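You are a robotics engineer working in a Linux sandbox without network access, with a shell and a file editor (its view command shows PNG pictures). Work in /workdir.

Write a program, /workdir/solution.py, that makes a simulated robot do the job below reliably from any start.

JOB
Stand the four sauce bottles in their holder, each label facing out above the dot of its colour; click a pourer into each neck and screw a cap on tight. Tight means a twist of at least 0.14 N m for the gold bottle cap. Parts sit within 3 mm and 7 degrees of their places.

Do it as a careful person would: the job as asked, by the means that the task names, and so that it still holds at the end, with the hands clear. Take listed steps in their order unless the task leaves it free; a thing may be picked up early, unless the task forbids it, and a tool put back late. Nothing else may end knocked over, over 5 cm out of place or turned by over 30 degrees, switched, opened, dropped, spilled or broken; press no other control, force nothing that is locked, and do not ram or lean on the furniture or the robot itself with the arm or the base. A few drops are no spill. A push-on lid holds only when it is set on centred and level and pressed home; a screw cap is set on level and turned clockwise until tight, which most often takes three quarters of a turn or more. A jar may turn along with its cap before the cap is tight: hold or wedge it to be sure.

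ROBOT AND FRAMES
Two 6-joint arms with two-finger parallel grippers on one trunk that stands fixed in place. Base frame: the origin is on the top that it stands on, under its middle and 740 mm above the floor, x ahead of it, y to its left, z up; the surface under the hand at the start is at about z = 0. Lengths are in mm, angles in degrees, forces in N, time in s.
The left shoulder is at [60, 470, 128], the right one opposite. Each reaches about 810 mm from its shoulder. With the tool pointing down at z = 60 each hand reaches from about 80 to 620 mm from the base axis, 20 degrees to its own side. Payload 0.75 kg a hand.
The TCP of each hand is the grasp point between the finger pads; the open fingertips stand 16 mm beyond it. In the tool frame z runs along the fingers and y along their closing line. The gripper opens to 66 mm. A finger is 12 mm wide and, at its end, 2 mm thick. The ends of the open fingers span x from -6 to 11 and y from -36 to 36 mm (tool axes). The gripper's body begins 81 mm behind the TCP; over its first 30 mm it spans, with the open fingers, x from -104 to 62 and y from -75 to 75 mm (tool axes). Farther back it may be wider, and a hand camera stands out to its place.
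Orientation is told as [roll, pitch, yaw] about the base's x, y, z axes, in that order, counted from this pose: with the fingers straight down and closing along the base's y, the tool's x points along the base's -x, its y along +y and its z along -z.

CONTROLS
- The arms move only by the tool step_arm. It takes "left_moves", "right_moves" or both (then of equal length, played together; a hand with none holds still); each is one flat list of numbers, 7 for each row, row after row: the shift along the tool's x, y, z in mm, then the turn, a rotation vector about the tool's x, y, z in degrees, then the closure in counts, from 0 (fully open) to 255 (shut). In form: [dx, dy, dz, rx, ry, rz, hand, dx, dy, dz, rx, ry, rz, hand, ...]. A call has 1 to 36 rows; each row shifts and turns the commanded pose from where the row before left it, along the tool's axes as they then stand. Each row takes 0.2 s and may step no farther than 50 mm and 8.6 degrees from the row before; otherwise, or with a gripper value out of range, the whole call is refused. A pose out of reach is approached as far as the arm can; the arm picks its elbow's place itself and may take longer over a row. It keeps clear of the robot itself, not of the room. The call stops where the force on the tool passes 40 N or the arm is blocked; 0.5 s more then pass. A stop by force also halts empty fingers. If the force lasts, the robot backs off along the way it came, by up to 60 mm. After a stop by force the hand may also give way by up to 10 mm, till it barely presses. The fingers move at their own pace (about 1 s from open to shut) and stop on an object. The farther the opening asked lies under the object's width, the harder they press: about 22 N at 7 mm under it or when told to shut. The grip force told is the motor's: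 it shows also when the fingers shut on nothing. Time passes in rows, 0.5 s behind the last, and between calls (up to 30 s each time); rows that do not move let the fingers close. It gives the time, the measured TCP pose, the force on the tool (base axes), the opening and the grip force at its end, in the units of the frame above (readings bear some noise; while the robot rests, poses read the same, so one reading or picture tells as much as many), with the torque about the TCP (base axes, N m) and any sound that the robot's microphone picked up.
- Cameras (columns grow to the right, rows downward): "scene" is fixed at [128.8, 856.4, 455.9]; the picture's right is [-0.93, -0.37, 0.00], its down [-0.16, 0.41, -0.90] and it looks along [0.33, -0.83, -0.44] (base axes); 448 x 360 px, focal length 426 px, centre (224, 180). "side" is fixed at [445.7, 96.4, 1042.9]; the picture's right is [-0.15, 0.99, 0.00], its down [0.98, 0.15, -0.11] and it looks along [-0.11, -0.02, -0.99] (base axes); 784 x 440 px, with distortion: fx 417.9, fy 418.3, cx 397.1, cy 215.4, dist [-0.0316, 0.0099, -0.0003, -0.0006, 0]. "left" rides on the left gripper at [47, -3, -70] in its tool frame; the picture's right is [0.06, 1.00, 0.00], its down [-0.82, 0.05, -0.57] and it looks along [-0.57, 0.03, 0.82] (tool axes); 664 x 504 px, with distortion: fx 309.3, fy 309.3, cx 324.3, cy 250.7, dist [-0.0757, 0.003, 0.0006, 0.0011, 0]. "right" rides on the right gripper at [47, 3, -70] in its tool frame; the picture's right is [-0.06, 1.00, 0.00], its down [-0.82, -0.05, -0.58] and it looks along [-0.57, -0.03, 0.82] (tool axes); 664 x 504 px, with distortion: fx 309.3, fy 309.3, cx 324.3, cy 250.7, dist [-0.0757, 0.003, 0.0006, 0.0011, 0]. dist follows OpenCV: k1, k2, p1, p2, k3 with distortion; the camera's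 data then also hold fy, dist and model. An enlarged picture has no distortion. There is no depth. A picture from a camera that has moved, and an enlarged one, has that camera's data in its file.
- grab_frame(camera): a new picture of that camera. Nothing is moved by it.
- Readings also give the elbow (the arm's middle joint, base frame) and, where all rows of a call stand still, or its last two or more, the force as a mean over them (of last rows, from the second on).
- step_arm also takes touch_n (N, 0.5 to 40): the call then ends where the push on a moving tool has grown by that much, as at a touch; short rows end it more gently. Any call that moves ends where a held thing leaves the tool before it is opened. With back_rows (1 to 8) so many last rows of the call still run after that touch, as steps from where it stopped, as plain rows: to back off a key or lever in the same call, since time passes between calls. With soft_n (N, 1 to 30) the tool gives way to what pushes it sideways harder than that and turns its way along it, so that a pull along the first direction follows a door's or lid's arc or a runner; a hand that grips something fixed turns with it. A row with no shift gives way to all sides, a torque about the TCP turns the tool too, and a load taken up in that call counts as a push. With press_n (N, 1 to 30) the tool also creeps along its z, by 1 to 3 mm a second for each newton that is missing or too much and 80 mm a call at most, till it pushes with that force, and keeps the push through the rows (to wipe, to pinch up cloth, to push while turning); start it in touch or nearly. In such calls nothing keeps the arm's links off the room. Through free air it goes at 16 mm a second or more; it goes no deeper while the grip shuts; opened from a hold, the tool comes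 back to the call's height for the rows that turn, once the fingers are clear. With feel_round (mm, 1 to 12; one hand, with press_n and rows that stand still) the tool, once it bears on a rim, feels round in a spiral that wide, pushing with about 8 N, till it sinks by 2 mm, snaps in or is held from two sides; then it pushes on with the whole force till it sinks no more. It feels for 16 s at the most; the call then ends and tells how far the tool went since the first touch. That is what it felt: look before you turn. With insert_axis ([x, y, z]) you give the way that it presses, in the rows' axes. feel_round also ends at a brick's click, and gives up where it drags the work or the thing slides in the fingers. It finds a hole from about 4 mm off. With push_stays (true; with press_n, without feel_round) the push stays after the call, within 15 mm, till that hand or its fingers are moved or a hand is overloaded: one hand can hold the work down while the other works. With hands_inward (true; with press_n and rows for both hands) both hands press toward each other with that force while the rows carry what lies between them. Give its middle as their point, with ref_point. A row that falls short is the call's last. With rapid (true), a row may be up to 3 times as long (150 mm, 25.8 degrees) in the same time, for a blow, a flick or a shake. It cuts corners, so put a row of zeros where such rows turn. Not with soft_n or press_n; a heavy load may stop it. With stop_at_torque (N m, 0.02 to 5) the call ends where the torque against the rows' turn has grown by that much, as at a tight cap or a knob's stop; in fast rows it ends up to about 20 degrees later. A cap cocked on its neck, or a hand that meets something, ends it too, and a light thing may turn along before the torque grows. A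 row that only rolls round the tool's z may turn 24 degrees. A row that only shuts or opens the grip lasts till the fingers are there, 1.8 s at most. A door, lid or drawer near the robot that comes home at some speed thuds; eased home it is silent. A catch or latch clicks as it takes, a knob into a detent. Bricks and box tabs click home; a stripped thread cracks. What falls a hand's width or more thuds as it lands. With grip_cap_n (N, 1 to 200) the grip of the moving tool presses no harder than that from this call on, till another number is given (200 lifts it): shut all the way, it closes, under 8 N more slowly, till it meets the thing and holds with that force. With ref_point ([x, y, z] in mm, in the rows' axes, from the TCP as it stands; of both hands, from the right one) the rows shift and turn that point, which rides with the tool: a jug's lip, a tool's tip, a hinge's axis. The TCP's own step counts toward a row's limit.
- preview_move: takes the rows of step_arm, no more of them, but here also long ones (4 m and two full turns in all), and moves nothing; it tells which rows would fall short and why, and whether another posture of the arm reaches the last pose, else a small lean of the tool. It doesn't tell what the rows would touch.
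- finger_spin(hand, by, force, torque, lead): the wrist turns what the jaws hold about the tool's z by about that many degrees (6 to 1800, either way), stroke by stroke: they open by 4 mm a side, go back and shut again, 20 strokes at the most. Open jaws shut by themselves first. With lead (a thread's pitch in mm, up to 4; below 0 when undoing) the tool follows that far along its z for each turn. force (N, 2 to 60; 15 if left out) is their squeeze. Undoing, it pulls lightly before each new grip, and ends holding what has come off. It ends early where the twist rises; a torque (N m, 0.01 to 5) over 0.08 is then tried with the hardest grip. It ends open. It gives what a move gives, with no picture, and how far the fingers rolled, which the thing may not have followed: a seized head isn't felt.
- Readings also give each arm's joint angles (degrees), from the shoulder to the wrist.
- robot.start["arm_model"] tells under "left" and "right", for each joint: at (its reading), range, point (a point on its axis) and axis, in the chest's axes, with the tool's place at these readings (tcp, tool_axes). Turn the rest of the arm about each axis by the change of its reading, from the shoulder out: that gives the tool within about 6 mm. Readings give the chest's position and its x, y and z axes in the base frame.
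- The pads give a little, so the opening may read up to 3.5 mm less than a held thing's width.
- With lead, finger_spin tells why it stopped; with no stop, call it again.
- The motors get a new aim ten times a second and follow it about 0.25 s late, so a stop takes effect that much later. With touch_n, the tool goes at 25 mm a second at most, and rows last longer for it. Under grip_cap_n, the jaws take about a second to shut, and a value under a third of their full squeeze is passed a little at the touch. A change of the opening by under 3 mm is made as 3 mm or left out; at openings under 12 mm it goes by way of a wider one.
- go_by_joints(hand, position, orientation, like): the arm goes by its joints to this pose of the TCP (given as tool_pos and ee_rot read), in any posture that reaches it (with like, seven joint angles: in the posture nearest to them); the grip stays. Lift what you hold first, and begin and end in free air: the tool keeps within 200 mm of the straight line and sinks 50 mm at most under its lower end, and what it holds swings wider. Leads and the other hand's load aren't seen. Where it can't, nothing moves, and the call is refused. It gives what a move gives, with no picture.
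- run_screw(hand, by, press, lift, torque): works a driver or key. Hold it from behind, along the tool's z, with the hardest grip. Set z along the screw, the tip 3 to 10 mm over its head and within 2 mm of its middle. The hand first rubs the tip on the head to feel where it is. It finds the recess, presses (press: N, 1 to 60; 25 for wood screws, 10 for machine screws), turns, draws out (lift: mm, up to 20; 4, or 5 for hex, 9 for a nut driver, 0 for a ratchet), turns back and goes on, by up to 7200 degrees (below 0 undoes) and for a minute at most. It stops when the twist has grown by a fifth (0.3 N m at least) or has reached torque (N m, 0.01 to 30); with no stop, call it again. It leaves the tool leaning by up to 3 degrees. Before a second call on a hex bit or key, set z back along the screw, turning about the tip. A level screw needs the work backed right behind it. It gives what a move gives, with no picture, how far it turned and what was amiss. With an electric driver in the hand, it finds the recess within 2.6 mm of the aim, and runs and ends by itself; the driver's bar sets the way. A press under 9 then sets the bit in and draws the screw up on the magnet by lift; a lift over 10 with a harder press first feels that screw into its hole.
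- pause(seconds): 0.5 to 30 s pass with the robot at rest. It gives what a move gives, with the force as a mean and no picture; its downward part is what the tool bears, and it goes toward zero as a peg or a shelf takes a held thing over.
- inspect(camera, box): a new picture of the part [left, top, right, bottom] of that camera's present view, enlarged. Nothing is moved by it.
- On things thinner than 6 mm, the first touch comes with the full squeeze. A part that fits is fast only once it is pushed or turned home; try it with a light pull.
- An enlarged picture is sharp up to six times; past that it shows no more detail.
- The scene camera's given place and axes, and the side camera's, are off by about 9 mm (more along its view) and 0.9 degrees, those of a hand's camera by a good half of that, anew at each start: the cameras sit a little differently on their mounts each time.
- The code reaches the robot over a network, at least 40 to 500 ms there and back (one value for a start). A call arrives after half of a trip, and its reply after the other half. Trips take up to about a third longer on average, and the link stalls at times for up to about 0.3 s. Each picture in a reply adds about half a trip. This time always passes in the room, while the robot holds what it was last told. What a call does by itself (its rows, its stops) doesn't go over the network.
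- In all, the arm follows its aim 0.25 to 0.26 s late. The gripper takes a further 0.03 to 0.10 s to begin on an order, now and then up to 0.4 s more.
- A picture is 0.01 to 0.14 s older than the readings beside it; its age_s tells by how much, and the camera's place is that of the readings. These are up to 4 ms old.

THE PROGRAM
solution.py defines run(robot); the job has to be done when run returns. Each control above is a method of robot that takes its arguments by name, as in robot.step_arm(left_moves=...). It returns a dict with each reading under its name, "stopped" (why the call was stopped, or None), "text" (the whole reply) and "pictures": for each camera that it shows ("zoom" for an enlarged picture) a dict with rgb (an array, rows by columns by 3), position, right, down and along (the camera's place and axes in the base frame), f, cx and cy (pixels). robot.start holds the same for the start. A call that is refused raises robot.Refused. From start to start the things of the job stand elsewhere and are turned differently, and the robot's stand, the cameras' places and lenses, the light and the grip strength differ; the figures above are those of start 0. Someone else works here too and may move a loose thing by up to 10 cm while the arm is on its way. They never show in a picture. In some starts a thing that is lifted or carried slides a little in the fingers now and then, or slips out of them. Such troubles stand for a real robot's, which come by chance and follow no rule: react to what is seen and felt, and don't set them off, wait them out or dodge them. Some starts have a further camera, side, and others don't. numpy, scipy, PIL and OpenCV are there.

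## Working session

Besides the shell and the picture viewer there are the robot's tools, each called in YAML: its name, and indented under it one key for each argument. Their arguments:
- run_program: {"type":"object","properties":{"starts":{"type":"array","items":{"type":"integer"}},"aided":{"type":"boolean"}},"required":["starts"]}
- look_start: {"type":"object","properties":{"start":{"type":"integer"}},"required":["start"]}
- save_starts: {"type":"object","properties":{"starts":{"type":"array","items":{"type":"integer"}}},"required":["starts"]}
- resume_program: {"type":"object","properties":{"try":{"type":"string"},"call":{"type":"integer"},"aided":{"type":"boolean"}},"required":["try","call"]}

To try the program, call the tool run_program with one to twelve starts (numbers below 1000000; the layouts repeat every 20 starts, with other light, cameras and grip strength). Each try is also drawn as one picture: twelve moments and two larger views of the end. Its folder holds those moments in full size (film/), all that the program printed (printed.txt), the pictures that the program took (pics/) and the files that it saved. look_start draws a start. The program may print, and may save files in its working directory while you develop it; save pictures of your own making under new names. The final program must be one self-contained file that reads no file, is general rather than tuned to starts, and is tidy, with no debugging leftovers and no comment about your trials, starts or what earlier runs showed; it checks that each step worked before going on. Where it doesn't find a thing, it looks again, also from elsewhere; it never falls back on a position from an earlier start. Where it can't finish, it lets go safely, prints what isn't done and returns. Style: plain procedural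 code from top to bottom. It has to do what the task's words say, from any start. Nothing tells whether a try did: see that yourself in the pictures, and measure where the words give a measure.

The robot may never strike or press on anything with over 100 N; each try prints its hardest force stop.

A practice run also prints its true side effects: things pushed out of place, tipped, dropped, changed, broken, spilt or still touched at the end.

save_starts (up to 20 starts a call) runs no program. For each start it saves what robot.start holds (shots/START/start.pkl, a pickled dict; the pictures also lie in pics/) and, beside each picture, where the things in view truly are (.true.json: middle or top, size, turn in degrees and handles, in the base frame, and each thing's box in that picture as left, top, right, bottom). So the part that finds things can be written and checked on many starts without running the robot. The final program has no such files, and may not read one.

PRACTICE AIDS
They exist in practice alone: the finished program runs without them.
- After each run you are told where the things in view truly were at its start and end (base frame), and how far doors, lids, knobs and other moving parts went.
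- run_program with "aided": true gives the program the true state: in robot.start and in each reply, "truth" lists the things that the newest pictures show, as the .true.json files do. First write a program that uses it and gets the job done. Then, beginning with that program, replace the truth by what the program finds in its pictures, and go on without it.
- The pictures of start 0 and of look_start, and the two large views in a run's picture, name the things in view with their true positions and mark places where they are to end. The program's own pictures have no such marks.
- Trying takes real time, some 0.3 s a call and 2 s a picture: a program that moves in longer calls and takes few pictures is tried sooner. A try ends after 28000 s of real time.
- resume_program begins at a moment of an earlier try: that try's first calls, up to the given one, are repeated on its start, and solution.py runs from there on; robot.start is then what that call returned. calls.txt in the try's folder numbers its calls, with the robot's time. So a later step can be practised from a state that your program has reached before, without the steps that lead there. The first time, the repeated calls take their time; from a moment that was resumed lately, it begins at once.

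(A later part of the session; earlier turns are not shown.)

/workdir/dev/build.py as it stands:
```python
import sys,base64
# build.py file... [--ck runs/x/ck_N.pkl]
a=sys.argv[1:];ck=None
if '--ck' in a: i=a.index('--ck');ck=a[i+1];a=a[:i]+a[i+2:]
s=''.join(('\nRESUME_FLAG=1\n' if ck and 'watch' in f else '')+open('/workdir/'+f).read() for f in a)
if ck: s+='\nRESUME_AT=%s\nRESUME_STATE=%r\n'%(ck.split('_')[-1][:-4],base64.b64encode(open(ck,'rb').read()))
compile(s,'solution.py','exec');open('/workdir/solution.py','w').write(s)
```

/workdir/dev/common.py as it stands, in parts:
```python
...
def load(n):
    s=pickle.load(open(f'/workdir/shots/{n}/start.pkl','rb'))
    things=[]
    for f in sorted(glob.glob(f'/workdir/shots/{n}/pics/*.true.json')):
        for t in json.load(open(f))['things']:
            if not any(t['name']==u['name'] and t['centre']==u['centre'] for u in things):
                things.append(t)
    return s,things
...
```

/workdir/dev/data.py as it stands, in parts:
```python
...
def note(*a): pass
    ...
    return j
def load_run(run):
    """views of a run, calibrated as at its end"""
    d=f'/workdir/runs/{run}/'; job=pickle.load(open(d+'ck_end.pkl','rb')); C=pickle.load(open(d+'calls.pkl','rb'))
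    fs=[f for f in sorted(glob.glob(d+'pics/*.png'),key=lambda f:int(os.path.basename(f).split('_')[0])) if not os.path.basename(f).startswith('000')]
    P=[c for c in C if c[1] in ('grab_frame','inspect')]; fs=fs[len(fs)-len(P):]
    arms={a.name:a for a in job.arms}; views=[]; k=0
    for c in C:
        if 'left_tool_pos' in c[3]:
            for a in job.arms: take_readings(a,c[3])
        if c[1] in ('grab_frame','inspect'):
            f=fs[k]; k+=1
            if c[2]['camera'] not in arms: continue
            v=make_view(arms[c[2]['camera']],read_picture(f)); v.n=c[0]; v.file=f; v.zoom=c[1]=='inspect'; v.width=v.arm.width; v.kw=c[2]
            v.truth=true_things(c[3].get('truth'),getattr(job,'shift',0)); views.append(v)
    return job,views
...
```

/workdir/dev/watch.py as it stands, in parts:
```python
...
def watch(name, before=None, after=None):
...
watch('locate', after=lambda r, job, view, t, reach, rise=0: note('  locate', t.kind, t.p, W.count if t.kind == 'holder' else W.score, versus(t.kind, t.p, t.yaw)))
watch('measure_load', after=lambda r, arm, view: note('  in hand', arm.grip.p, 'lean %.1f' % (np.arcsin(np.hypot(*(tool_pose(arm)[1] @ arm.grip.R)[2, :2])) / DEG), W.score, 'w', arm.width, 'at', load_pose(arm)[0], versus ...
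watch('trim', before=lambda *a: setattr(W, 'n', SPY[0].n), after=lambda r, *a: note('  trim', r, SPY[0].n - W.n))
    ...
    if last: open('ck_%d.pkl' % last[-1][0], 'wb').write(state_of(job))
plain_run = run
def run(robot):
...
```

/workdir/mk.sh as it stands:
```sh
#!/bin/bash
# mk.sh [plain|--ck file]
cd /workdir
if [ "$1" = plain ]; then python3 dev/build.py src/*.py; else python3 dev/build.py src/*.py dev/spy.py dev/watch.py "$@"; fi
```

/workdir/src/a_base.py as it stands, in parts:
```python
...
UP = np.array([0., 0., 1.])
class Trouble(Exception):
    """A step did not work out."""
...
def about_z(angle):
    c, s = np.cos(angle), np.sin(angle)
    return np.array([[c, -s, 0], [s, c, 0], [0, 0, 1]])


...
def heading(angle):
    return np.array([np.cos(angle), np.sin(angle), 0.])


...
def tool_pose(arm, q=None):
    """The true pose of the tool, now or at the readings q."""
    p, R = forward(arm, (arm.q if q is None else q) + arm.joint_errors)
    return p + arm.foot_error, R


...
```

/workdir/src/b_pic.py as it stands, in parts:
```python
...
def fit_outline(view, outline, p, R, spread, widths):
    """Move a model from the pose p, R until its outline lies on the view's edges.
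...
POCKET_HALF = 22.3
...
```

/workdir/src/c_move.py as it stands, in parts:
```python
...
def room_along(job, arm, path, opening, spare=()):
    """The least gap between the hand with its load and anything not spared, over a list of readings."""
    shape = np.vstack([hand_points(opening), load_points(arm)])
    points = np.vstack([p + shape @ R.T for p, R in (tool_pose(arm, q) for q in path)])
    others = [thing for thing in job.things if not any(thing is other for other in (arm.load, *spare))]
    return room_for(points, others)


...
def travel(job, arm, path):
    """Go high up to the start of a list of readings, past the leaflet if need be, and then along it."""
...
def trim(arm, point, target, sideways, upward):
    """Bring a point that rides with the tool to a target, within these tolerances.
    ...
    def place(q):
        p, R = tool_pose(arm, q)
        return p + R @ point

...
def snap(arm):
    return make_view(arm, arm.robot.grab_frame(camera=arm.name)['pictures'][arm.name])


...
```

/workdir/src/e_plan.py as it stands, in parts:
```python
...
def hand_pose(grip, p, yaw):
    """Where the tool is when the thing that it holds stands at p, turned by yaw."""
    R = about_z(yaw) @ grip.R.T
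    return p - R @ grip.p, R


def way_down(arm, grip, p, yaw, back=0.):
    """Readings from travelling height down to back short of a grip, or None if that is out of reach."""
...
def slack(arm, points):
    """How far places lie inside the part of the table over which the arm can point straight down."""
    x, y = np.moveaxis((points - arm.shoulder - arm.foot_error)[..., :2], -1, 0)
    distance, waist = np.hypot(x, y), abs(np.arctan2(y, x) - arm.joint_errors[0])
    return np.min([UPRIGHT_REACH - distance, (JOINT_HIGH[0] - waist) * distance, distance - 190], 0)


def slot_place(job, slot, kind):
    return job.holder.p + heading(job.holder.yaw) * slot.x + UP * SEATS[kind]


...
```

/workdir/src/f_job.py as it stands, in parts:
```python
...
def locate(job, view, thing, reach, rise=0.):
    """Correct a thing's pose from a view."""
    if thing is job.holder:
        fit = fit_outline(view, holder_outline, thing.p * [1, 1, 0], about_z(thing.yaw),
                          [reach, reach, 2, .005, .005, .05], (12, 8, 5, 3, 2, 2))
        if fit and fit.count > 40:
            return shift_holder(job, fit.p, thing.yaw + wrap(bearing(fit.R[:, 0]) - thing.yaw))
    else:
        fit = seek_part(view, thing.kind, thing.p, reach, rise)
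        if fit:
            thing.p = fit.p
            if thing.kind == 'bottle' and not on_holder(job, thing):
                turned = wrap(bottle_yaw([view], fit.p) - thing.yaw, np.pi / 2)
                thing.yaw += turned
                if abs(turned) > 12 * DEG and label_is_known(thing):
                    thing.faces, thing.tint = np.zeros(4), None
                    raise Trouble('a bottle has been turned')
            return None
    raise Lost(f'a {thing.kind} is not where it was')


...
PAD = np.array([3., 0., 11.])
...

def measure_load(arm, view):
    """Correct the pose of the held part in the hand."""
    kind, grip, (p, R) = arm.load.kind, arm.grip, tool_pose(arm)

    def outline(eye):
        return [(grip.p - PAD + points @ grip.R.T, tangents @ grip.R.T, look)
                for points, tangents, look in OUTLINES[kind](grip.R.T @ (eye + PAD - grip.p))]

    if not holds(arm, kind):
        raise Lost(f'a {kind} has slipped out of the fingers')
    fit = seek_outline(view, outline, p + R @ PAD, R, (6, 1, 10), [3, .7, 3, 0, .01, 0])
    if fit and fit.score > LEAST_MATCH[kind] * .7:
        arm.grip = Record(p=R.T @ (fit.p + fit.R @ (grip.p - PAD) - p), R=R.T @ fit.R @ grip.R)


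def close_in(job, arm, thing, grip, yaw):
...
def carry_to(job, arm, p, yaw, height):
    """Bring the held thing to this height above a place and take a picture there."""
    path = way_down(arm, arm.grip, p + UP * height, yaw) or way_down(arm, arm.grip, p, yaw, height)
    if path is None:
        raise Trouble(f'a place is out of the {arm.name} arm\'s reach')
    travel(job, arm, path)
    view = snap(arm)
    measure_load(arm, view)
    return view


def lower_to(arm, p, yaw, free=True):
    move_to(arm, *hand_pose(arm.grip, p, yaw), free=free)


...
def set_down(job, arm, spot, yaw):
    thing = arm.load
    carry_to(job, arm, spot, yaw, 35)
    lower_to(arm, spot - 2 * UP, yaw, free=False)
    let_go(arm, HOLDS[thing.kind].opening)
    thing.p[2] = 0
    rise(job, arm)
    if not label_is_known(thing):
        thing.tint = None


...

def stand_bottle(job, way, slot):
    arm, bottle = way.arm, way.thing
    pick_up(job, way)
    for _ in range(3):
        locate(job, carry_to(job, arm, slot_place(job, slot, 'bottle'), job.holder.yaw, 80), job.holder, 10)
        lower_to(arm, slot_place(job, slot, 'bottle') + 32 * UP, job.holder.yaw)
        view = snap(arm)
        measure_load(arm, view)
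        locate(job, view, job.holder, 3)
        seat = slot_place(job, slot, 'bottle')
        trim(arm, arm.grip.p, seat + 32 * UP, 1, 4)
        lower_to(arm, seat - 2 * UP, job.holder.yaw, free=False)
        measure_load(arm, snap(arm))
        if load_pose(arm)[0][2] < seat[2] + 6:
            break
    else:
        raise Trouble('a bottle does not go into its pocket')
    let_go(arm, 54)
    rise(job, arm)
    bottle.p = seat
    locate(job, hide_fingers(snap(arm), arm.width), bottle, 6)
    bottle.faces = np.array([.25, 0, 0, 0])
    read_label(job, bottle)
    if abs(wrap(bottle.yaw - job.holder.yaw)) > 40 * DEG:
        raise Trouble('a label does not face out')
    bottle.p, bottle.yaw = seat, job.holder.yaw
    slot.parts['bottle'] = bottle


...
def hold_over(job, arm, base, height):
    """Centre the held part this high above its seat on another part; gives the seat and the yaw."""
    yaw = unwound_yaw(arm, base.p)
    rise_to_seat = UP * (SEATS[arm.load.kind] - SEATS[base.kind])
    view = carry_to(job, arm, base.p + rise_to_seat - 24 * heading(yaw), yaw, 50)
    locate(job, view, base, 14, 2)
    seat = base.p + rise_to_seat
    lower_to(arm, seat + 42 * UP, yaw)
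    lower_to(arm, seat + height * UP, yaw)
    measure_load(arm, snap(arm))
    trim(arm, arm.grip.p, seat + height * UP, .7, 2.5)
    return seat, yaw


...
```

View /workdir/view/a.png

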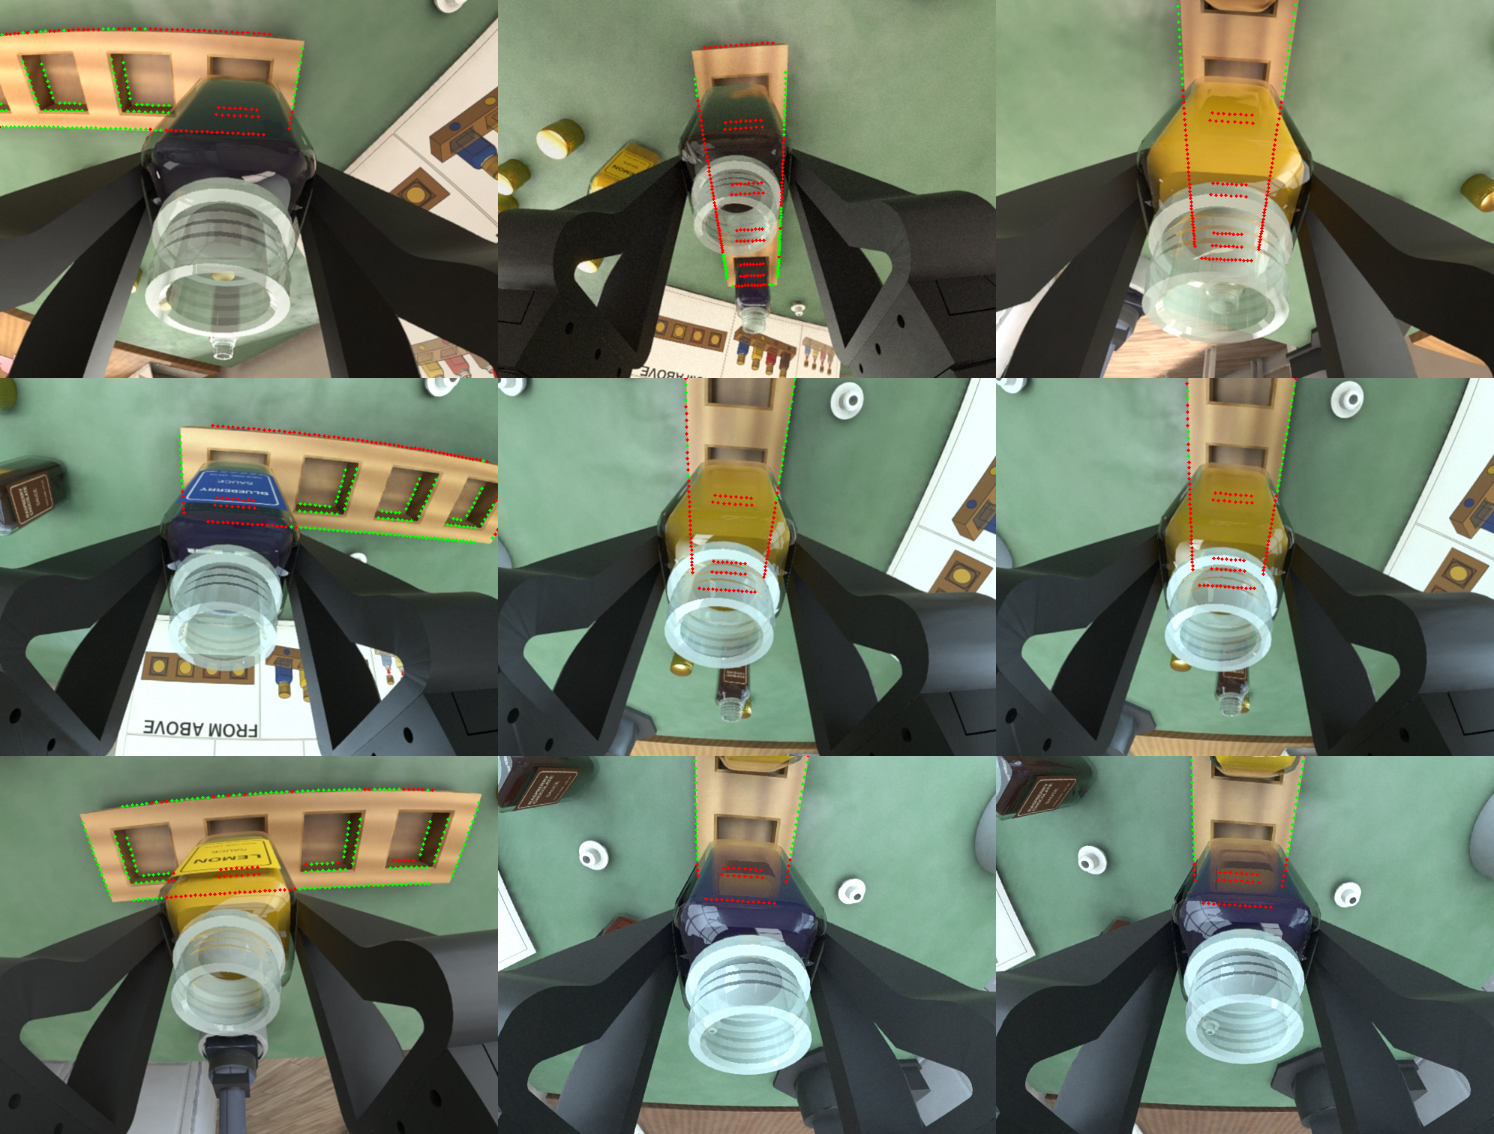

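```bash
cd /workdir && python3 - <<'E'
import re
p='src/f_job.py'; s=open(p).read()
s=s.replace('''        fit = fit_outline(view, holder_outline, thing.p * [1, 1, 0], about_z(thing.yaw),
                          [reach, reach, 2, .005, .005, .05], (12, 8, 5, 3, 2, 2))
        if fit and fit.count > 40:
''','''        fit = fit_outline(view, holder_outline, thing.p * [1, 1, 0], about_z(thing.yaw),
                          [reach, reach, 2, .005, .005, .05], (12, 8, 5, 3, 2, 2))
        if fit and fit.count > 35 and np.sum(abs(fit.points[:, 1]) < POCKET_HALF - 1) > 7:
''')
s=s.replace('''    """Bring the held thing to this height above a place and take a picture there."""
    path = way_down(arm, arm.grip, p + UP * height, yaw) or way_down(arm, arm.grip, p, yaw, height)
    if path is None:
        raise Trouble(f'a place is out of the {arm.name} arm\\'s reach')
    travel(job, arm, path)
    view = snap(arm)
    measure_load(arm, view)
    return view
''','''    """Bring the held thing to this height above a place."""
    path = way_down(arm, arm.grip, p + UP * height, yaw) or way_down(arm, arm.grip, p, yaw, height)
    if path is None:
        raise Trouble(f'a place is out of the {arm.name} arm\\'s reach')
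    travel(job, arm, path)
''')
s=s.replace('''def measure_load(arm, view):
    """Correct the pose of the held part in the hand."""
    kind, grip, (p, R) = arm.load.kind, arm.grip, tool_pose(arm)
''','''def measure_load(arm):
    """Take a picture and correct the pose of the held part in the hand; gives the view."""
    kind, grip, (p, R), view = arm.load.kind, arm.grip, tool_pose(arm), snap(arm)
''')
s=s.replace('''        arm.grip = Record(p=R.T @ (fit.p + fit.R @ (grip.p - PAD) - p), R=R.T @ fit.R @ grip.R)
''','''        arm.grip = Record(p=R.T @ (fit.p + fit.R @ (grip.p - PAD) - p), R=R.T @ fit.R @ grip.R)
    return view
''')
s=s.replace('''    carry_to(job, arm, spot, yaw, 35)
''','''    carry_to(job, arm, spot, yaw, 35)
    measure_load(arm)
''')
s=s.replace('''    for _ in range(3):
        locate(job, carry_to(job, arm, slot_place(job, slot, 'bottle'), job.holder.yaw, 80), job.holder, 10)
        lower_to(arm, slot_place(job, slot, 'bottle') + 32 * UP, job.holder.yaw)
        view = snap(arm)
        measure_load(arm, view)
        locate(job, view, job.holder, 3)
        seat = slot_place(job, slot, 'bottle')
        trim(arm, arm.grip.p, seat + 32 * UP, 1, 4)
        lower_to(arm, seat - 2 * UP, job.holder.yaw, free=False)
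        measure_load(arm, snap(arm))
''','''    for _ in range(3):
        seat = sight_pocket(job, arm, slot)
        carry_to(job, arm, seat, job.holder.yaw, 80)
        lower_to(arm, seat + 36 * UP, job.holder.yaw)
        measure_load(arm)
        trim(arm, arm.grip.p, seat + 34 * UP, 1, 5)
        lower_to(arm, seat - 2 * UP, job.holder.yaw, free=False)
        measure_load(arm)
''')
s=s.replace('''def stand_bottle(job, way, slot):''','''def sight_pocket(job, arm, slot):
    """Carry a bottle to beside its pocket, where it does not hide the holder, and see where the pocket is."""
    seat, yaw = slot_place(job, slot, 'bottle'), job.holder.yaw

    def room(p):
        path = way_down(arm, arm.grip, p, yaw, 140)
        return min(slack(arm, p), room_along(job, arm, path, arm.width)) if path else -np.inf

    across = hand_pose(arm.grip, seat, yaw)[1][:, 1]
    carry_to(job, arm, max(seat + 75 * across, seat - 75 * across, key=room), yaw, 140)
    locate(job, measure_load(arm), job.holder, 10)
    return slot_place(job, slot, 'bottle')


def stand_bottle(job, way, slot):''')
s=s.replace('''    view = carry_to(job, arm, base.p + rise_to_seat - 24 * heading(yaw), yaw, 50)
    locate(job, view, base, 14, 2)
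''','''    carry_to(job, arm, base.p + rise_to_seat - 24 * heading(yaw), yaw, 50)
    locate(job, measure_load(arm), base, 14, 2)
''')
s=s.replace("measure_load(arm, snap(arm))","measure_load(arm)")
open(p,'w').write(s)
p='dev/watch.py'; s=open(p).read()
s=s.replace("after=lambda r, arm, view: note('  in hand'","after=lambda r, arm: note('  in hand'")
s=s.replace("plain_run = run","PATIENCE = 5\nplain_run = run")
open(p,'w').write(s)
p='dev/data.py'; s=open(p).read()
s=s.replace("def load_run(run):","def load_run(run,only=None):").replace("if c[2]['camera'] not in arms: continue","if c[2]['camera'] not in arms or (only is not None and c[0] not in only): continue")
open(p,'w').write(s)
E
grep -n "measure_load\|carry_to" src/*.py; ./mk.sh
```

```text
src/f_job.py:93:def measure_load(arm):
src/f_job.py:142:def carry_to(job, arm, p, yaw, height):
src/f_job.py:165:    carry_to(job, arm, spot, yaw, 35)
src/f_job.py:166:    measure_load(arm)
src/f_job.py:222:    carry_to(job, arm, max(seat + 75 * across, seat - 75 * across, key=room), yaw, 140)
src/f_job.py:223:    locate(job, measure_load(arm), job.holder, 10)
src/f_job.py:232:        carry_to(job, arm, seat, job.holder.yaw, 80)
src/f_job.py:234:        measure_load(arm)
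src/f_job.py:237:        measure_load(arm)
src/f_job.py:263:    carry_to(job, arm, base.p + rise_to_seat - 24 * heading(yaw), yaw, 50)
src/f_job.py:264:    locate(job, measure_load(arm), base, 14, 2)
src/f_job.py:268:    measure_load(arm)
```

run_program:
  starts: [0,1,2,3,4,5,6,7,8,13,16,17]
  aided: true

```text
start 0: the program ran to its end; ended at 1229 s after 567 calls; force stops 0; side effects: none; picture: runs/016_start0/film.png
truly, at the start (base frame, mm): oak bottle holder middle [279.0, 167.0, 16.0], turned 5.0 degrees; chocolate sauce bottle middle [382.0, 40.0, 52.0], turned -35.0 degrees; raspberry sauce bottle middle [415.0, 331.0, 52.0], turned 150.0 degrees; lemon sauce bottle middle [423.0, -207.0, 52.0], turned -32.0 degrees; blueberry sauce bottle middle [668.0, 256.0, 52.0], turned -114.0 degrees; white pourer middle [203.0, 404.0, 12.0], turned -167.0 degrees; white pourer middle [549.0, 384.0, 12.0], turned 173.0 degrees; white pourer middle [486.0, 223.0, 12.0], turned 14.0 degrees; white pourer middle [332.0, 301.0, 12.0], turned -139.0 degrees; gold bottle cap middle [474.0, 54.0, 16.0], turned 38.0 degrees; gold bottle cap middle [381.0, -50.0, 16.0], turned 118.0 degrees; gold bottle cap middle [279.0, -246.0, 16.0], turned -43.0 degrees; gold bottle cap middle [311.0, -62.0, 16.0], turned -65.0 degrees; bottling leaflet middle [650.0, -5.0, 133.0], turned -93.0 degrees
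truly, at the end (base frame, mm): oak bottle holder middle [279.0, 167.0, 16.0], turned 5.0 degrees; chocolate sauce bottle middle [168.0, 157.0, 62.0], turned 3.0 degrees; raspberry sauce bottle middle [242.0, 164.0, 62.0], turned 2.0 degrees; lemon sauce bottle middle [316.0, 170.0, 62.0], turned 4.0 degrees; blueberry sauce bottle middle [389.0, 177.0, 62.0], turned 3.0 degrees; white pourer middle [168.0, 157.0, 117.0], turned -51.0 degrees; white pourer middle [316.0, 170.0, 117.0], turned -62.0 degrees; white pourer middle [389.0, 177.0, 117.0], turned 70.0 degrees; white pourer middle [242.0, 164.0, 117.0], turned -12.0 degrees; gold bottle cap middle [168.0, 157.0, 116.0], turned -132.0 degrees; gold bottle cap middle [316.0, 170.0, 116.0], turned -75.0 degrees; gold bottle cap middle [389.0, 177.0, 116.0], turned -132.0 degrees; gold bottle cap middle [242.0, 164.0, 116.0], turned 106.0 degrees
Done: four bottles stand in the holder, with pourers clicked in and caps tight.
troubles: ['there is no room for the hand at a cap', 'there is no room for the hand at a cap']

start 1: the program ran to its end; ended at 1239 s after 549 calls; force stops 0; side effects: none; picture: runs/016_start1/film.png
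truly, at the start (base frame, mm): oak bottle holder middle [424.0, 87.0, 16.0], turned 119.0 degrees; chocolate sauce bottle middle [202.0, 48.0, 52.0], turned -87.0 degrees; raspberry sauce bottle middle [300.0, 453.0, 52.0], turned 93.0 degrees; lemon sauce bottle middle [390.0, -310.0, 52.0], turned 21.0 degrees; blueberry sauce bottle middle [419.0, 349.0, 52.0], turned 111.0 degrees; white pourer middle [285.0, 70.0, 12.0], turned -4.0 degrees; white pourer middle [199.0, 103.0, 12.0], turned -73.0 degrees; white pourer middle [176.0, 161.0, 12.0], turned -136.0 degrees; white pourer middle [271.0, 391.0, 12.0], turned -173.0 degrees; gold bottle cap middle [191.0, -130.0, 16.0], turned -29.0 degrees; gold bottle cap middle [337.0, -133.0, 16.0], turned 164.0 degrees; gold bottle cap middle [430.0, -167.0, 16.0], turned 126.0 degrees; gold bottle cap middle [186.0, -234.0, 16.0], turned -17.0 degrees; bottling leaflet middle [645.0, 122.0, 133.0], turned -90.0 degrees
truly, at the end (base frame, mm): oak bottle holder middle [388.0, 196.0, 16.0], turned 106.0 degrees; chocolate sauce bottle middle [419.0, 89.0, 62.0], turned 104.0 degrees; raspberry sauce bottle middle [399.0, 160.0, 62.0], turned 104.0 degrees; lemon sauce bottle middle [378.0, 231.0, 62.0], turned 105.0 degrees; blueberry sauce bottle middle [357.0, 302.0, 62.0], turned 104.0 degrees; white pourer middle [357.0, 302.0, 117.0], turned -177.0 degrees; white pourer middle [378.0, 231.0, 117.0], turned 121.0 degrees; white pourer middle [399.0, 160.0, 117.0], turned 51.0 degrees; white pourer middle [419.0, 89.0, 117.0], turned -59.0 degrees; gold bottle cap middle [419.0, 89.0, 116.0], turned 170.0 degrees; gold bottle cap middle [399.0, 160.0, 116.0], turned 5.0 degrees; gold bottle cap middle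 [357.0, 302.0, 116.0], turned -1.0 degrees; gold bottle cap middle [378.0, 231.0, 116.0], turned -166.0 degrees
Done: four bottles stand in the holder, with pourers clicked in and caps tight.
troubles: ['a holder is not where it was']

start 2: the program ran to its end; ended at 1343 s after 600 calls; force stops 0; side effects: none; picture: runs/016_start2/film.png
truly, at the start (base frame, mm): oak bottle holder middle [171.0, 112.0, 16.0], turned -1.0 degrees; chocolate sauce bottle middle [187.0, -353.0, 52.0], turned -65.0 degrees; raspberry sauce bottle middle [510.0, 341.0, 52.0], turned -9.0 degrees; lemon sauce bottle middle [547.0, -321.0, 52.0], turned 50.0 degrees; blueberry sauce bottle middle [463.0, 201.0, 52.0], turned 132.0 degrees; white pourer middle [457.0, 5.0, 12.0], turned -152.0 degrees; white pourer middle [220.0, 237.0, 12.0], turned -147.0 degrees; white pourer middle [322.0, -93.0, 12.0], turned -121.0 degrees; white pourer middle [383.0, 307.0, 12.0], turned 101.0 degrees; gold bottle cap middle [289.0, -4.0, 16.0], turned 139.0 degrees; gold bottle cap middle [301.0, -266.0, 16.0], turned 0.0 degrees; gold bottle cap middle [373.0, -32.0, 16.0], turned 26.0 degrees; gold bottle cap middle [164.0, -44.0, 16.0], turned -152.0 degrees; bottling leaflet middle [608.0, -38.0, 133.0], turned -91.0 degrees
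truly, at the end (base frame, mm): oak bottle holder middle [253.0, 123.0, 16.0], turned -43.0 degrees; chocolate sauce bottle middle [172.0, 199.0, 62.0], turned -45.0 degrees; raspberry sauce bottle middle [226.0, 149.0, 62.0], turned -47.0 degrees; lemon sauce bottle middle [280.0, 98.0, 62.0], turned -46.0 degrees; blueberry sauce bottle middle [333.0, 47.0, 62.0], turned -46.0 degrees; white pourer middle [280.0, 98.0, 117.0], turned -19.0 degrees; white pourer middle [226.0, 149.0, 117.0], turned 79.0 degrees; white pourer middle [333.0, 47.0, 117.0], turned -157.0 degrees; white pourer middle [172.0, 199.0, 117.0], turned -137.0 degrees; gold bottle cap middle [172.0, 199.0, 116.0], turned 164.0 degrees; gold bottle cap middle [333.0, 47.0, 116.0], turned 131.0 degrees; gold bottle cap middle [280.0, 98.0, 116.0], turned -140.0 degrees; gold bottle cap middle [226.0, 149.0, 116.0], turned -31.0 degrees
Done: four bottles stand in the holder, with pourers clicked in and caps tight.
troubles: ['a bottle is not where it was']

start 3: the program ran to its end; ended at 1317 s after 515 calls; force stops 0; side effects: none; picture: runs/016_start3/film.png
truly, at the start (base frame, mm): oak bottle holder middle [266.0, -60.0, 16.0], turned 91.0 degrees; chocolate sauce bottle middle [409.0, -2.0, 52.0], turned -138.0 degrees; raspberry sauce bottle middle [379.0, 154.0, 52.0], turned 72.0 degrees; lemon sauce bottle middle [411.0, -266.0, 52.0], turned -98.0 degrees; blueberry sauce bottle middle [439.0, 297.0, 52.0], turned 12.0 degrees; white pourer middle [287.0, 300.0, 12.0], turned -70.0 degrees; white pourer middle [157.0, 85.0, 12.0], turned -51.0 degrees; white pourer middle [542.0, 238.0, 12.0], turned 168.0 degrees; white pourer middle [397.0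, 68.0, 12.0], turned -7.0 degrees; gold bottle cap middle [475.0, -351.0, 16.0], turned 147.0 degrees; gold bottle cap middle [313.0, -276.0, 16.0], turned -110.0 degrees; gold bottle cap middle [391.0, -110.0, 16.0], turned -74.0 degrees; gold bottle cap middle [386.0, -366.0, 16.0], turned -39.0 degrees
truly, at the end (base frame, mm): oak bottle holder middle [266.0, -60.0, 16.0], turned 91.0 degrees; chocolate sauce bottle middle [267.0, -171.0, 62.0], turned 88.0 degrees; raspberry sauce bottle middle [267.0, -97.0, 62.0], turned 90.0 degrees; lemon sauce bottle middle [265.0, -23.0, 62.0], turned 89.0 degrees; blueberry sauce bottle middle [264.0, 51.0, 62.0], turned 88.0 degrees; white pourer middle [264.0, 51.0, 117.0], turned 55.0 degrees; white pourer middle [267.0, -171.0, 117.0], turned 136.0 degrees; white pourer middle [265.0, -23.0, 117.0], turned -48.0 degrees; white pourer middle [267.0, -97.0, 117.0], turned 169.0 degrees; gold bottle cap middle [265.0, -23.0, 116.0], turned -10.0 degrees; gold bottle cap middle [267.0, -97.0, 116.0], turned 29.0 degrees; gold bottle cap middle [264.0, 51.0, 116.0], turned -83.0 degrees; gold bottle cap middle [267.0, -171.0, 116.0], turned 161.0 degrees
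Done: four bottles stand in the holder, with pourers clicked in and caps tight.
troubles: []

start 4: the program ran to its end; ended at 1519 s after 650 calls; force stops 0; side effects: none; picture: runs/016_start4/film.png
truly, at the start (base frame, mm): oak bottle holder middle [261.0, 9.0, 16.0], turned 128.0 degrees; chocolate sauce bottle middle [432.0, -107.0, 52.0], turned -103.0 degrees; raspberry sauce bottle middle [344.0, 215.0, 52.0], turned -67.0 degrees; lemon sauce bottle middle [280.0, -362.0, 52.0], turned -157.0 degrees; blueberry sauce bottle middle [101.0, 203.0, 52.0], turned -154.0 degrees; white pourer middle [432.0, 69.0, 12.0], turned -162.0 degrees; white pourer middle [435.0, 283.0, 12.0], turned -8.0 degrees; white pourer middle [241.0, 236.0, 12.0], turned 75.0 degrees; white pourer middle [403.0, 350.0, 12.0], turned 171.0 degrees; gold bottle cap middle [206.0, -192.0, 16.0], turned 16.0 degrees; gold bottle cap middle [300.0, -209.0, 16.0], turned -3.0 degrees; gold bottle cap middle [389.0, -230.0, 16.0], turned 104.0 degrees; gold bottle cap middle [91.0, -320.0, 16.0], turned -74.0 degrees; bottling leaflet middle [602.0, 15.0, 133.0], turned -92.0 degrees
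truly, at the end (base frame, mm): oak bottle holder middle [262.0, 9.0, 16.0], turned 128.0 degrees; chocolate sauce bottle middle [330.0, -78.0, 62.0], turned 126.0 degrees; raspberry sauce bottle middle [285.0, -20.0, 62.0], turned 126.0 degrees; lemon sauce bottle middle [239.0, 39.0, 62.0], turned 126.0 degrees; blueberry sauce bottle middle [194.0, 98.0, 62.0], turned 128.0 degrees; white pourer middle [285.0, -20.0, 117.0], turned -113.0 degrees; white pourer middle [239.0, 39.0, 117.0], turned -146.0 degrees; white pourer middle [194.0, 98.0, 117.0], turned -82.0 degrees; gold bottle cap middle [330.0, -78.0, 116.0], turned 170.0 degrees; gold bottle cap middle [239.0, 39.0, 116.0], turned 92.0 degrees; gold bottle cap middle [285.0, -20.0, 116.0], turned 11.0 degrees; gold bottle cap middle [91.0, -320.0, 16.0], turned -74.0 degrees
Not done: the cap at the blue dot - last trouble: the fingers missed a cap
troubles: ['a holder is not where it was', 'a cap is not where it was', 'the fingers missed a cap', 'the fingers missed a cap', 'the fingers missed a cap']

start 5: the program ran to its end; ended at 1395 s after 531 calls; force stops 0; side effects: none; picture: runs/016_start5/film.png
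truly, at the start (base frame, mm): oak bottle holder middle [334.0, 142.0, 16.0], turned -91.0 degrees; chocolate sauce bottle middle [342.0, -154.0, 52.0], turned 172.0 degrees; raspberry sauce bottle middle [110.0, 264.0, 52.0], turned 37.0 degrees; lemon sauce bottle middle [417.0, 41.0, 52.0], turned -27.0 degrees; blueberry sauce bottle middle [426.0, 427.0, 52.0], turned -140.0 degrees; white pourer middle [418.0, 167.0, 12.0], turned -126.0 degrees; white pourer middle [243.0, 188.0, 12.0], turned 129.0 degrees; white pourer middle [143.0, 178.0, 12.0], turned -36.0 degrees; white pourer middle [261.0, 320.0, 12.0], turned -156.0 degrees; gold bottle cap middle [365.0, -318.0, 16.0], turned 179.0 degrees; gold bottle cap middle [476.0, -173.0, 16.0], turned -14.0 degrees; gold bottle cap middle [264.0, -176.0, 16.0], turned -48.0 degrees; gold bottle cap middle [233.0, -19.0, 16.0], turned -124.0 degrees; bottling leaflet middle [615.0, 118.0, 133.0], turned -91.0 degrees
truly, at the end (base frame, mm): oak bottle holder middle [334.0, 142.0, 16.0], turned -91.0 degrees; chocolate sauce bottle middle [336.0, 253.0, 62.0], turned -92.0 degrees; raspberry sauce bottle middle [335.0, 179.0, 62.0], turned -93.0 degrees; lemon sauce bottle middle [334.0, 105.0, 62.0], turned -93.0 degrees; blueberry sauce bottle middle [333.0, 31.0, 62.0], turned -92.0 degrees; white pourer middle [333.0, 31.0, 117.0], turned -58.0 degrees; white pourer middle [334.0, 105.0, 117.0], turned 25.0 degrees; white pourer middle [335.0, 179.0, 117.0], turned 131.0 degrees; white pourer middle [336.0, 253.0, 117.0], turned -41.0 degrees; gold bottle cap middle [333.0, 31.0, 116.0], turned 69.0 degrees; gold bottle cap middle [334.0, 105.0, 116.0], turned -56.0 degrees; gold bottle cap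 middle [335.0, 179.0, 116.0], turned -178.0 degrees; gold bottle cap middle [336.0, 253.0, 116.0], turned 10.0 degrees
Done: four bottles stand in the holder, with pourers clicked in and caps tight.
troubles: ['there is no room for the hand at a bottle']

start 6: the program ran to its end; ended at 1577 s after 669 calls; force stops 0; side effects: none; picture: runs/016_start6/film.png
truly, at the start (base frame, mm): oak bottle holder middle [245.0, -190.0, 16.0], turned 3.0 degrees; chocolate sauce bottle middle [467.0, -282.0, 52.0], turned -11.0 degrees; raspberry sauce bottle middle [306.0, 96.0, 52.0], turned 28.0 degrees; lemon sauce bottle middle [259.0, -308.0, 52.0], turned -24.0 degrees; blueberry sauce bottle middle [391.0, 245.0, 52.0], turned -150.0 degrees; white pourer middle [139.0, 205.0, 12.0], turned -20.0 degrees; white pourer middle [303.0, 406.0, 12.0], turned -76.0 degrees; white pourer middle [175.0, 139.0, 12.0], turned 3.0 degrees; white pourer middle [537.0, 345.0, 12.0], turned -80.0 degrees; gold bottle cap middle [233.0, 48.0, 16.0], turned -17.0 degrees; gold bottle cap middle [341.0, -70.0, 16.0], turned 93.0 degrees; gold bottle cap middle [202.0, -50.0, 16.0], turned 94.0 degrees; gold bottle cap middle [410.0, -17.0, 16.0], turned -41.0 degrees; bottling leaflet middle [584.0, 14.0, 133.0], turned -96.0 degrees
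truly, at the end (base frame, mm): oak bottle holder middle [266.0, -194.0, 16.0], turned 6.0 degrees; chocolate sauce bottle middle [155.0, -206.0, 62.0], turned 4.0 degrees; raspberry sauce bottle middle [229.0, -198.0, 62.0], turned 4.0 degrees; lemon sauce bottle middle [302.0, -191.0, 62.0], turned 3.0 degrees; blueberry sauce bottle middle [376.0, -183.0, 62.0], turned 6.0 degrees; white pourer middle [229.0, -198.0, 117.0], turned 93.0 degrees; white pourer middle [155.0, -206.0, 117.0], turned -176.0 degrees; white pourer middle [376.0, -183.0, 117.0], turned 10.0 degrees; gold bottle cap middle [228.0, 20.0, 16.0], turned -30.0 degrees; gold bottle cap middle [155.0, -206.0, 116.0], turned -98.0 degrees; gold bottle cap middle [229.0, -198.0, 116.0], turned -128.0 degrees; gold bottle cap middle [302.0, -191.0, 116.0], turned 104.0 degrees
Not done: the cap at the blue dot - last trouble: a pourer is not where it was
troubles: ['a pourer is not where it was', 'a pourer is not where it was', 'a pourer is not where it was', 'a pourer is not where it was', 'a pourer is not where it was']

start 7: the program ran to its end; ended at 1213 s after 504 calls; force stops 0; side effects: none; picture: runs/016_start7/film.png
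truly, at the start (base frame, mm): oak bottle holder middle [285.0, -143.0, 16.0], turned -179.0 degrees; chocolate sauce bottle middle [449.0, -455.0, 52.0], turned 137.0 degrees; raspberry sauce bottle middle [367.0, 231.0, 52.0], turned -78.0 degrees; lemon sauce bottle middle [459.0, -342.0, 52.0], turned 41.0 degrees; blueberry sauce bottle middle [203.0, 243.0, 52.0], turned -91.0 degrees; white pourer middle [366.0, 87.0, 12.0], turned -5.0 degrees; white pourer middle [312.0, 155.0, 12.0], turned 170.0 degrees; white pourer middle [462.0, 291.0, 12.0], turned -99.0 degrees; white pourer middle [435.0, -12.0, 12.0], turned 18.0 degrees; gold bottle cap middle [156.0, -296.0, 16.0], turned 106.0 degrees; gold bottle cap middle [282.0, 41.0, 16.0], turned -107.0 degrees; gold bottle cap middle [381.0, -243.0, 16.0], turned 129.0 degrees; gold bottle cap middle [318.0, -315.0, 16.0], turned -90.0 degrees
truly, at the end (base frame, mm): oak bottle holder middle [285.0, -143.0, 16.0], turned -179.0 degrees; chocolate sauce bottle middle [396.0, -142.0, 62.0], turned 178.0 degrees; raspberry sauce bottle middle [322.0, -143.0, 62.0], turned 178.0 degrees; lemon sauce bottle middle [248.0, -143.0, 62.0], turned 179.0 degrees; blueberry sauce bottle middle [174.0, -144.0, 62.0], turned 178.0 degrees; white pourer middle [322.0, -143.0, 117.0], turned -140.0 degrees; white pourer middle [248.0, -143.0, 117.0], turned 53.0 degrees; white pourer middle [174.0, -144.0, 117.0], turned 124.0 degrees; white pourer middle [396.0, -142.0, 117.0], turned 175.0 degrees; gold bottle cap middle [396.0, -142.0, 116.0], turned -91.0 degrees; gold bottle cap middle [174.0, -144.0, 116.0], turned 63.0 degrees; gold bottle cap middle [248.0, -143.0, 116.0], turned 53.0 degrees; gold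 bottle cap middle [322.0, -143.0, 116.0], turned 89.0 degrees
Done: four bottles stand in the holder, with pourers clicked in and caps tight.
troubles: []

start 8: the program ran to its end; ended at 1056 s after 489 calls; force stops 0; side effects: none; picture: runs/016_start8/film.png
truly, at the start (base frame, mm): oak bottle holder middle [375.0, -82.0, 16.0], turned 90.0 degrees; chocolate sauce bottle middle [413.0, -309.0, 52.0], turned -3.0 degrees; raspberry sauce bottle middle [148.0, 73.0, 52.0], turned 56.0 degrees; lemon sauce bottle middle [185.0, -105.0, 52.0], turned 172.0 degrees; blueberry sauce bottle middle [350.0, 128.0, 52.0], turned 47.0 degrees; white pourer middle [127.0, 247.0, 12.0], turned -169.0 degrees; white pourer middle [488.0, 246.0, 12.0], turned 84.0 degrees; white pourer middle [458.0, -81.0, 12.0], turned -165.0 degrees; white pourer middle [203.0, 212.0, 12.0], turned 52.0 degrees; gold bottle cap middle [266.0, -74.0, 16.0], turned 15.0 degrees; gold bottle cap middle [214.0, -224.0, 16.0], turned 16.0 degrees; gold bottle cap middle [485.0, -452.0, 16.0], turned -80.0 degrees; gold bottle cap middle [268.0, -267.0, 16.0], turned 3.0 degrees; bottling leaflet middle [604.0, -120.0, 133.0], turned -92.0 degrees
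truly, at the end (base frame, mm): oak bottle holder middle [375.0, -83.0, 16.0], turned 90.0 degrees; chocolate sauce bottle middle [375.0, -193.0, 62.0], turned 88.0 degrees; raspberry sauce bottle middle [375.0, -119.0, 62.0], turned 89.0 degrees; lemon sauce bottle middle [375.0, -45.0, 62.0], turned 89.0 degrees; blueberry sauce bottle middle [375.0, 28.0, 62.0], turned 87.0 degrees; white pourer middle [375.0, -119.0, 117.0], turned -43.0 degrees; white pourer middle [375.0, -45.0, 117.0], turned 173.0 degrees; white pourer middle [375.0, -193.0, 117.0], turned -130.0 degrees; white pourer middle [375.0, 28.0, 117.0], turned -152.0 degrees; gold bottle cap middle [375.0, 28.0, 116.0], turned 126.0 degrees; gold bottle cap middle [375.0, -119.0, 116.0], turned 164.0 degrees; gold bottle cap middle [375.0, -45.0, 116.0], turned 111.0 degrees; gold bottle cap middle [375.0, -193.0, 116.0], turned -141.0 degrees
Done: four bottles stand in the holder, with pourers clicked in and caps tight.
troubles: []

start 13: the program ran to its end; ended at 1360 s after 533 calls; force stops 0; side effects: none; picture: runs/016_start13/film.png
truly, at the start (base frame, mm): oak bottle holder middle [273.0, 7.0, 16.0], turned 19.0 degrees; chocolate sauce bottle middle [542.0, -233.0, 52.0], turned 23.0 degrees; raspberry sauce bottle middle [425.0, 401.0, 52.0], turned 46.0 degrees; lemon sauce bottle middle [302.0, -131.0, 52.0], turned -92.0 degrees; blueberry sauce bottle middle [337.0, 219.0, 52.0], turned 26.0 degrees; white pourer middle [471.0, 204.0, 12.0], turned -178.0 degrees; white pourer middle [359.0, 339.0, 12.0], turned 67.0 degrees; white pourer middle [186.0, 404.0, 12.0], turned -9.0 degrees; white pourer middle [496.0, 480.0, 12.0], turned 79.0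 degrees; gold bottle cap middle [455.0, -295.0, 16.0], turned 48.0 degrees; gold bottle cap middle [305.0, -213.0, 16.0], turned -49.0 degrees; gold bottle cap middle [389.0, -275.0, 16.0], turned 130.0 degrees; gold bottle cap middle [493.0, -161.0, 16.0], turned 11.0 degrees; bottling leaflet middle [618.0, 153.0, 133.0], turned -90.0 degrees
truly, at the end (base frame, mm): oak bottle holder middle [288.0, 6.0, 16.0], turned 31.0 degrees; chocolate sauce bottle middle [194.0, -51.0, 62.0], turned 30.0 degrees; raspberry sauce bottle middle [257.0, -13.0, 62.0], turned 28.0 degrees; lemon sauce bottle middle [320.0, 26.0, 62.0], turned 29.0 degrees; blueberry sauce bottle middle [383.0, 64.0, 62.0], turned 29.0 degrees; white pourer middle [194.0, -51.0, 117.0], turned -43.0 degrees; white pourer middle [320.0, 26.0, 117.0], turned -166.0 degrees; white pourer middle [257.0, -13.0, 117.0], turned 102.0 degrees; white pourer middle [383.0, 64.0, 117.0], turned -177.0 degrees; gold bottle cap middle [383.0, 64.0, 116.0], turned 126.0 degrees; gold bottle cap middle [194.0, -51.0, 116.0], turned 133.0 degrees; gold bottle cap middle [257.0, -13.0, 116.0], turned -25.0 degrees; gold bottle cap middle [320.0, 26.0, 116.0], turned 91.0 degrees
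Done: four bottles stand in the holder, with pourers clicked in and caps tight.
troubles: []

start 16: the program ran to its end; ended at 744 s after 321 calls; force stops 0; side effects: none; picture: runs/016_start16/film.png
truly, at the start (base frame, mm): oak bottle holder middle [222.0, -17.0, 16.0], turned -4.0 degrees; chocolate sauce bottle middle [441.0, -401.0, 52.0], turned -54.0 degrees; raspberry sauce bottle middle [259.0, 97.0, 52.0], turned -77.0 degrees; lemon sauce bottle middle [168.0, -303.0, 52.0], turned 66.0 degrees; blueberry sauce bottle middle [97.0, 257.0, 52.0], turned 26.0 degrees; white pourer middle [228.0, 170.0, 12.0], turned -41.0 degrees; white pourer middle [375.0, 255.0, 12.0], turned 107.0 degrees; white pourer middle [300.0, 250.0, 12.0], turned 162.0 degrees; white pourer middle [132.0, 126.0, 12.0], turned -75.0 degrees; gold bottle cap middle [316.0, -295.0, 16.0], turned -141.0 degrees; gold bottle cap middle [211.0, -207.0, 16.0], turned 93.0 degrees; gold bottle cap middle [353.0, -382.0, 16.0], turned 31.0 degrees; gold bottle cap middle [126.0, -171.0, 16.0], turned -134.0 degrees; bottling leaflet middle [537.0, -7.0, 133.0], turned -88.0 degrees
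truly, at the end (base frame, mm): oak bottle holder middle [278.0, -106.0, 16.0], turned 0.0 degrees; chocolate sauce bottle middle [167.0, -107.0, 62.0], turned 1.0 degrees; raspberry sauce bottle middle [234.0, 5.0, 52.0], turned -104.0 degrees; lemon sauce bottle middle [315.0, -107.0, 62.0], turned 0.0 degrees; blueberry sauce bottle middle [97.0, 257.0, 52.0], turned 26.0 degrees; white pourer middle [228.0, 170.0, 12.0], turned -41.0 degrees; white pourer middle [375.0, 255.0, 12.0], turned 107.0 degrees; white pourer middle [300.0, 250.0, 12.0], turned 162.0 degrees; white pourer middle [132.0, 126.0, 12.0], turned -75.0 degrees; gold bottle cap middle [316.0, -295.0, 16.0], turned -141.0 degrees; gold bottle cap middle [211.0, -207.0, 16.0], turned 93.0 degrees; gold bottle cap middle [353.0, -382.0, 16.0], turned 31.0 degrees; gold bottle cap middle [126.0, -171.0, 16.0], turned -134.0 degrees
Not done: the pourer at the brown dot, the cap at the brown dot, the bottle at the red dot, the pourer at the red dot, the cap at the red dot, the pourer at the yellow dot, the cap at the yellow dot, the bottle at the blue dot, the pourer at the blue dot, the cap at the blue dot - last trouble: a holder is not where it was
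troubles: ['a holder is not where it was', 'a holder is not where it was', 'a holder is not where it was', 'a holder is not where it was', 'a holder is not where it was']

start 17: the program ran to its end; ended at 1175 s after 484 calls; force stops 0; side effects: none; picture: runs/016_start17/film.png
truly, at the start (base frame, mm): oak bottle holder middle [389.0, 32.0, 16.0], turned 146.0 degrees; chocolate sauce bottle middle [576.0, -173.0, 52.0], turned -112.0 degrees; raspberry sauce bottle middle [438.0, 367.0, 52.0], turned -59.0 degrees; lemon sauce bottle middle [383.0, -149.0, 52.0], turned -20.0 degrees; blueberry sauce bottle middle [525.0, 420.0, 52.0], turned 109.0 degrees; white pourer middle [212.0, 368.0, 12.0], turned -2.0 degrees; white pourer middle [250.0, 187.0, 12.0], turned 69.0 degrees; white pourer middle [438.0, 188.0, 12.0], turned 11.0 degrees; white pourer middle [266.0, 314.0, 12.0], turned -148.0 degrees; gold bottle cap middle [481.0, -132.0, 16.0], turned -155.0 degrees; gold bottle cap middle [523.0, -263.0, 16.0], turned -70.0 degrees; gold bottle cap middle [469.0, -206.0, 16.0], turned -98.0 degrees; gold bottle cap middle [161.0, -70.0, 16.0], turned -161.0 degrees; bottling leaflet middle [658.0, 118.0, 133.0], turned -91.0 degrees
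truly, at the end (base frame, mm): oak bottle holder middle [343.0, -8.0, 16.0], turned 137.0 degrees; chocolate sauce bottle middle [424.0, -84.0, 62.0], turned 137.0 degrees; raspberry sauce bottle middle [370.0, -32.0, 62.0], turned 137.0 degrees; lemon sauce bottle middle [316.0, 17.0, 62.0], turned 136.0 degrees; blueberry sauce bottle middle [262.0, 69.0, 62.0], turned 136.0 degrees; white pourer middle [316.0, 17.0, 117.0], turned 129.0 degrees; white pourer middle [424.0, -84.0, 117.0], turned -11.0 degrees; white pourer middle [252.0, -81.0, 12.0], turned 25.0 degrees; white pourer middle [262.0, 69.0, 117.0], turned -20.0 degrees; gold bottle cap middle [481.0, -132.0, 16.0], turned -155.0 degrees; gold bottle cap middle [523.0, -263.0, 16.0], turned -70.0 degrees; gold bottle cap middle [469.0, -206.0, 16.0], turned -98.0 degrees; gold bottle cap middle [161.0, -70.0, 16.0], turned -161.0 degrees
Not done: the cap at the brown dot, the pourer at the red dot, the cap at the red dot, the cap at the yellow dot, the cap at the blue dot - last trouble: a bottle is not where it was
troubles: ['a pourer is not where it was', 'a bottle is not where it was', 'a bottle is not where it was', 'a bottle is not where it was', 'a bottle is not where it was']
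```

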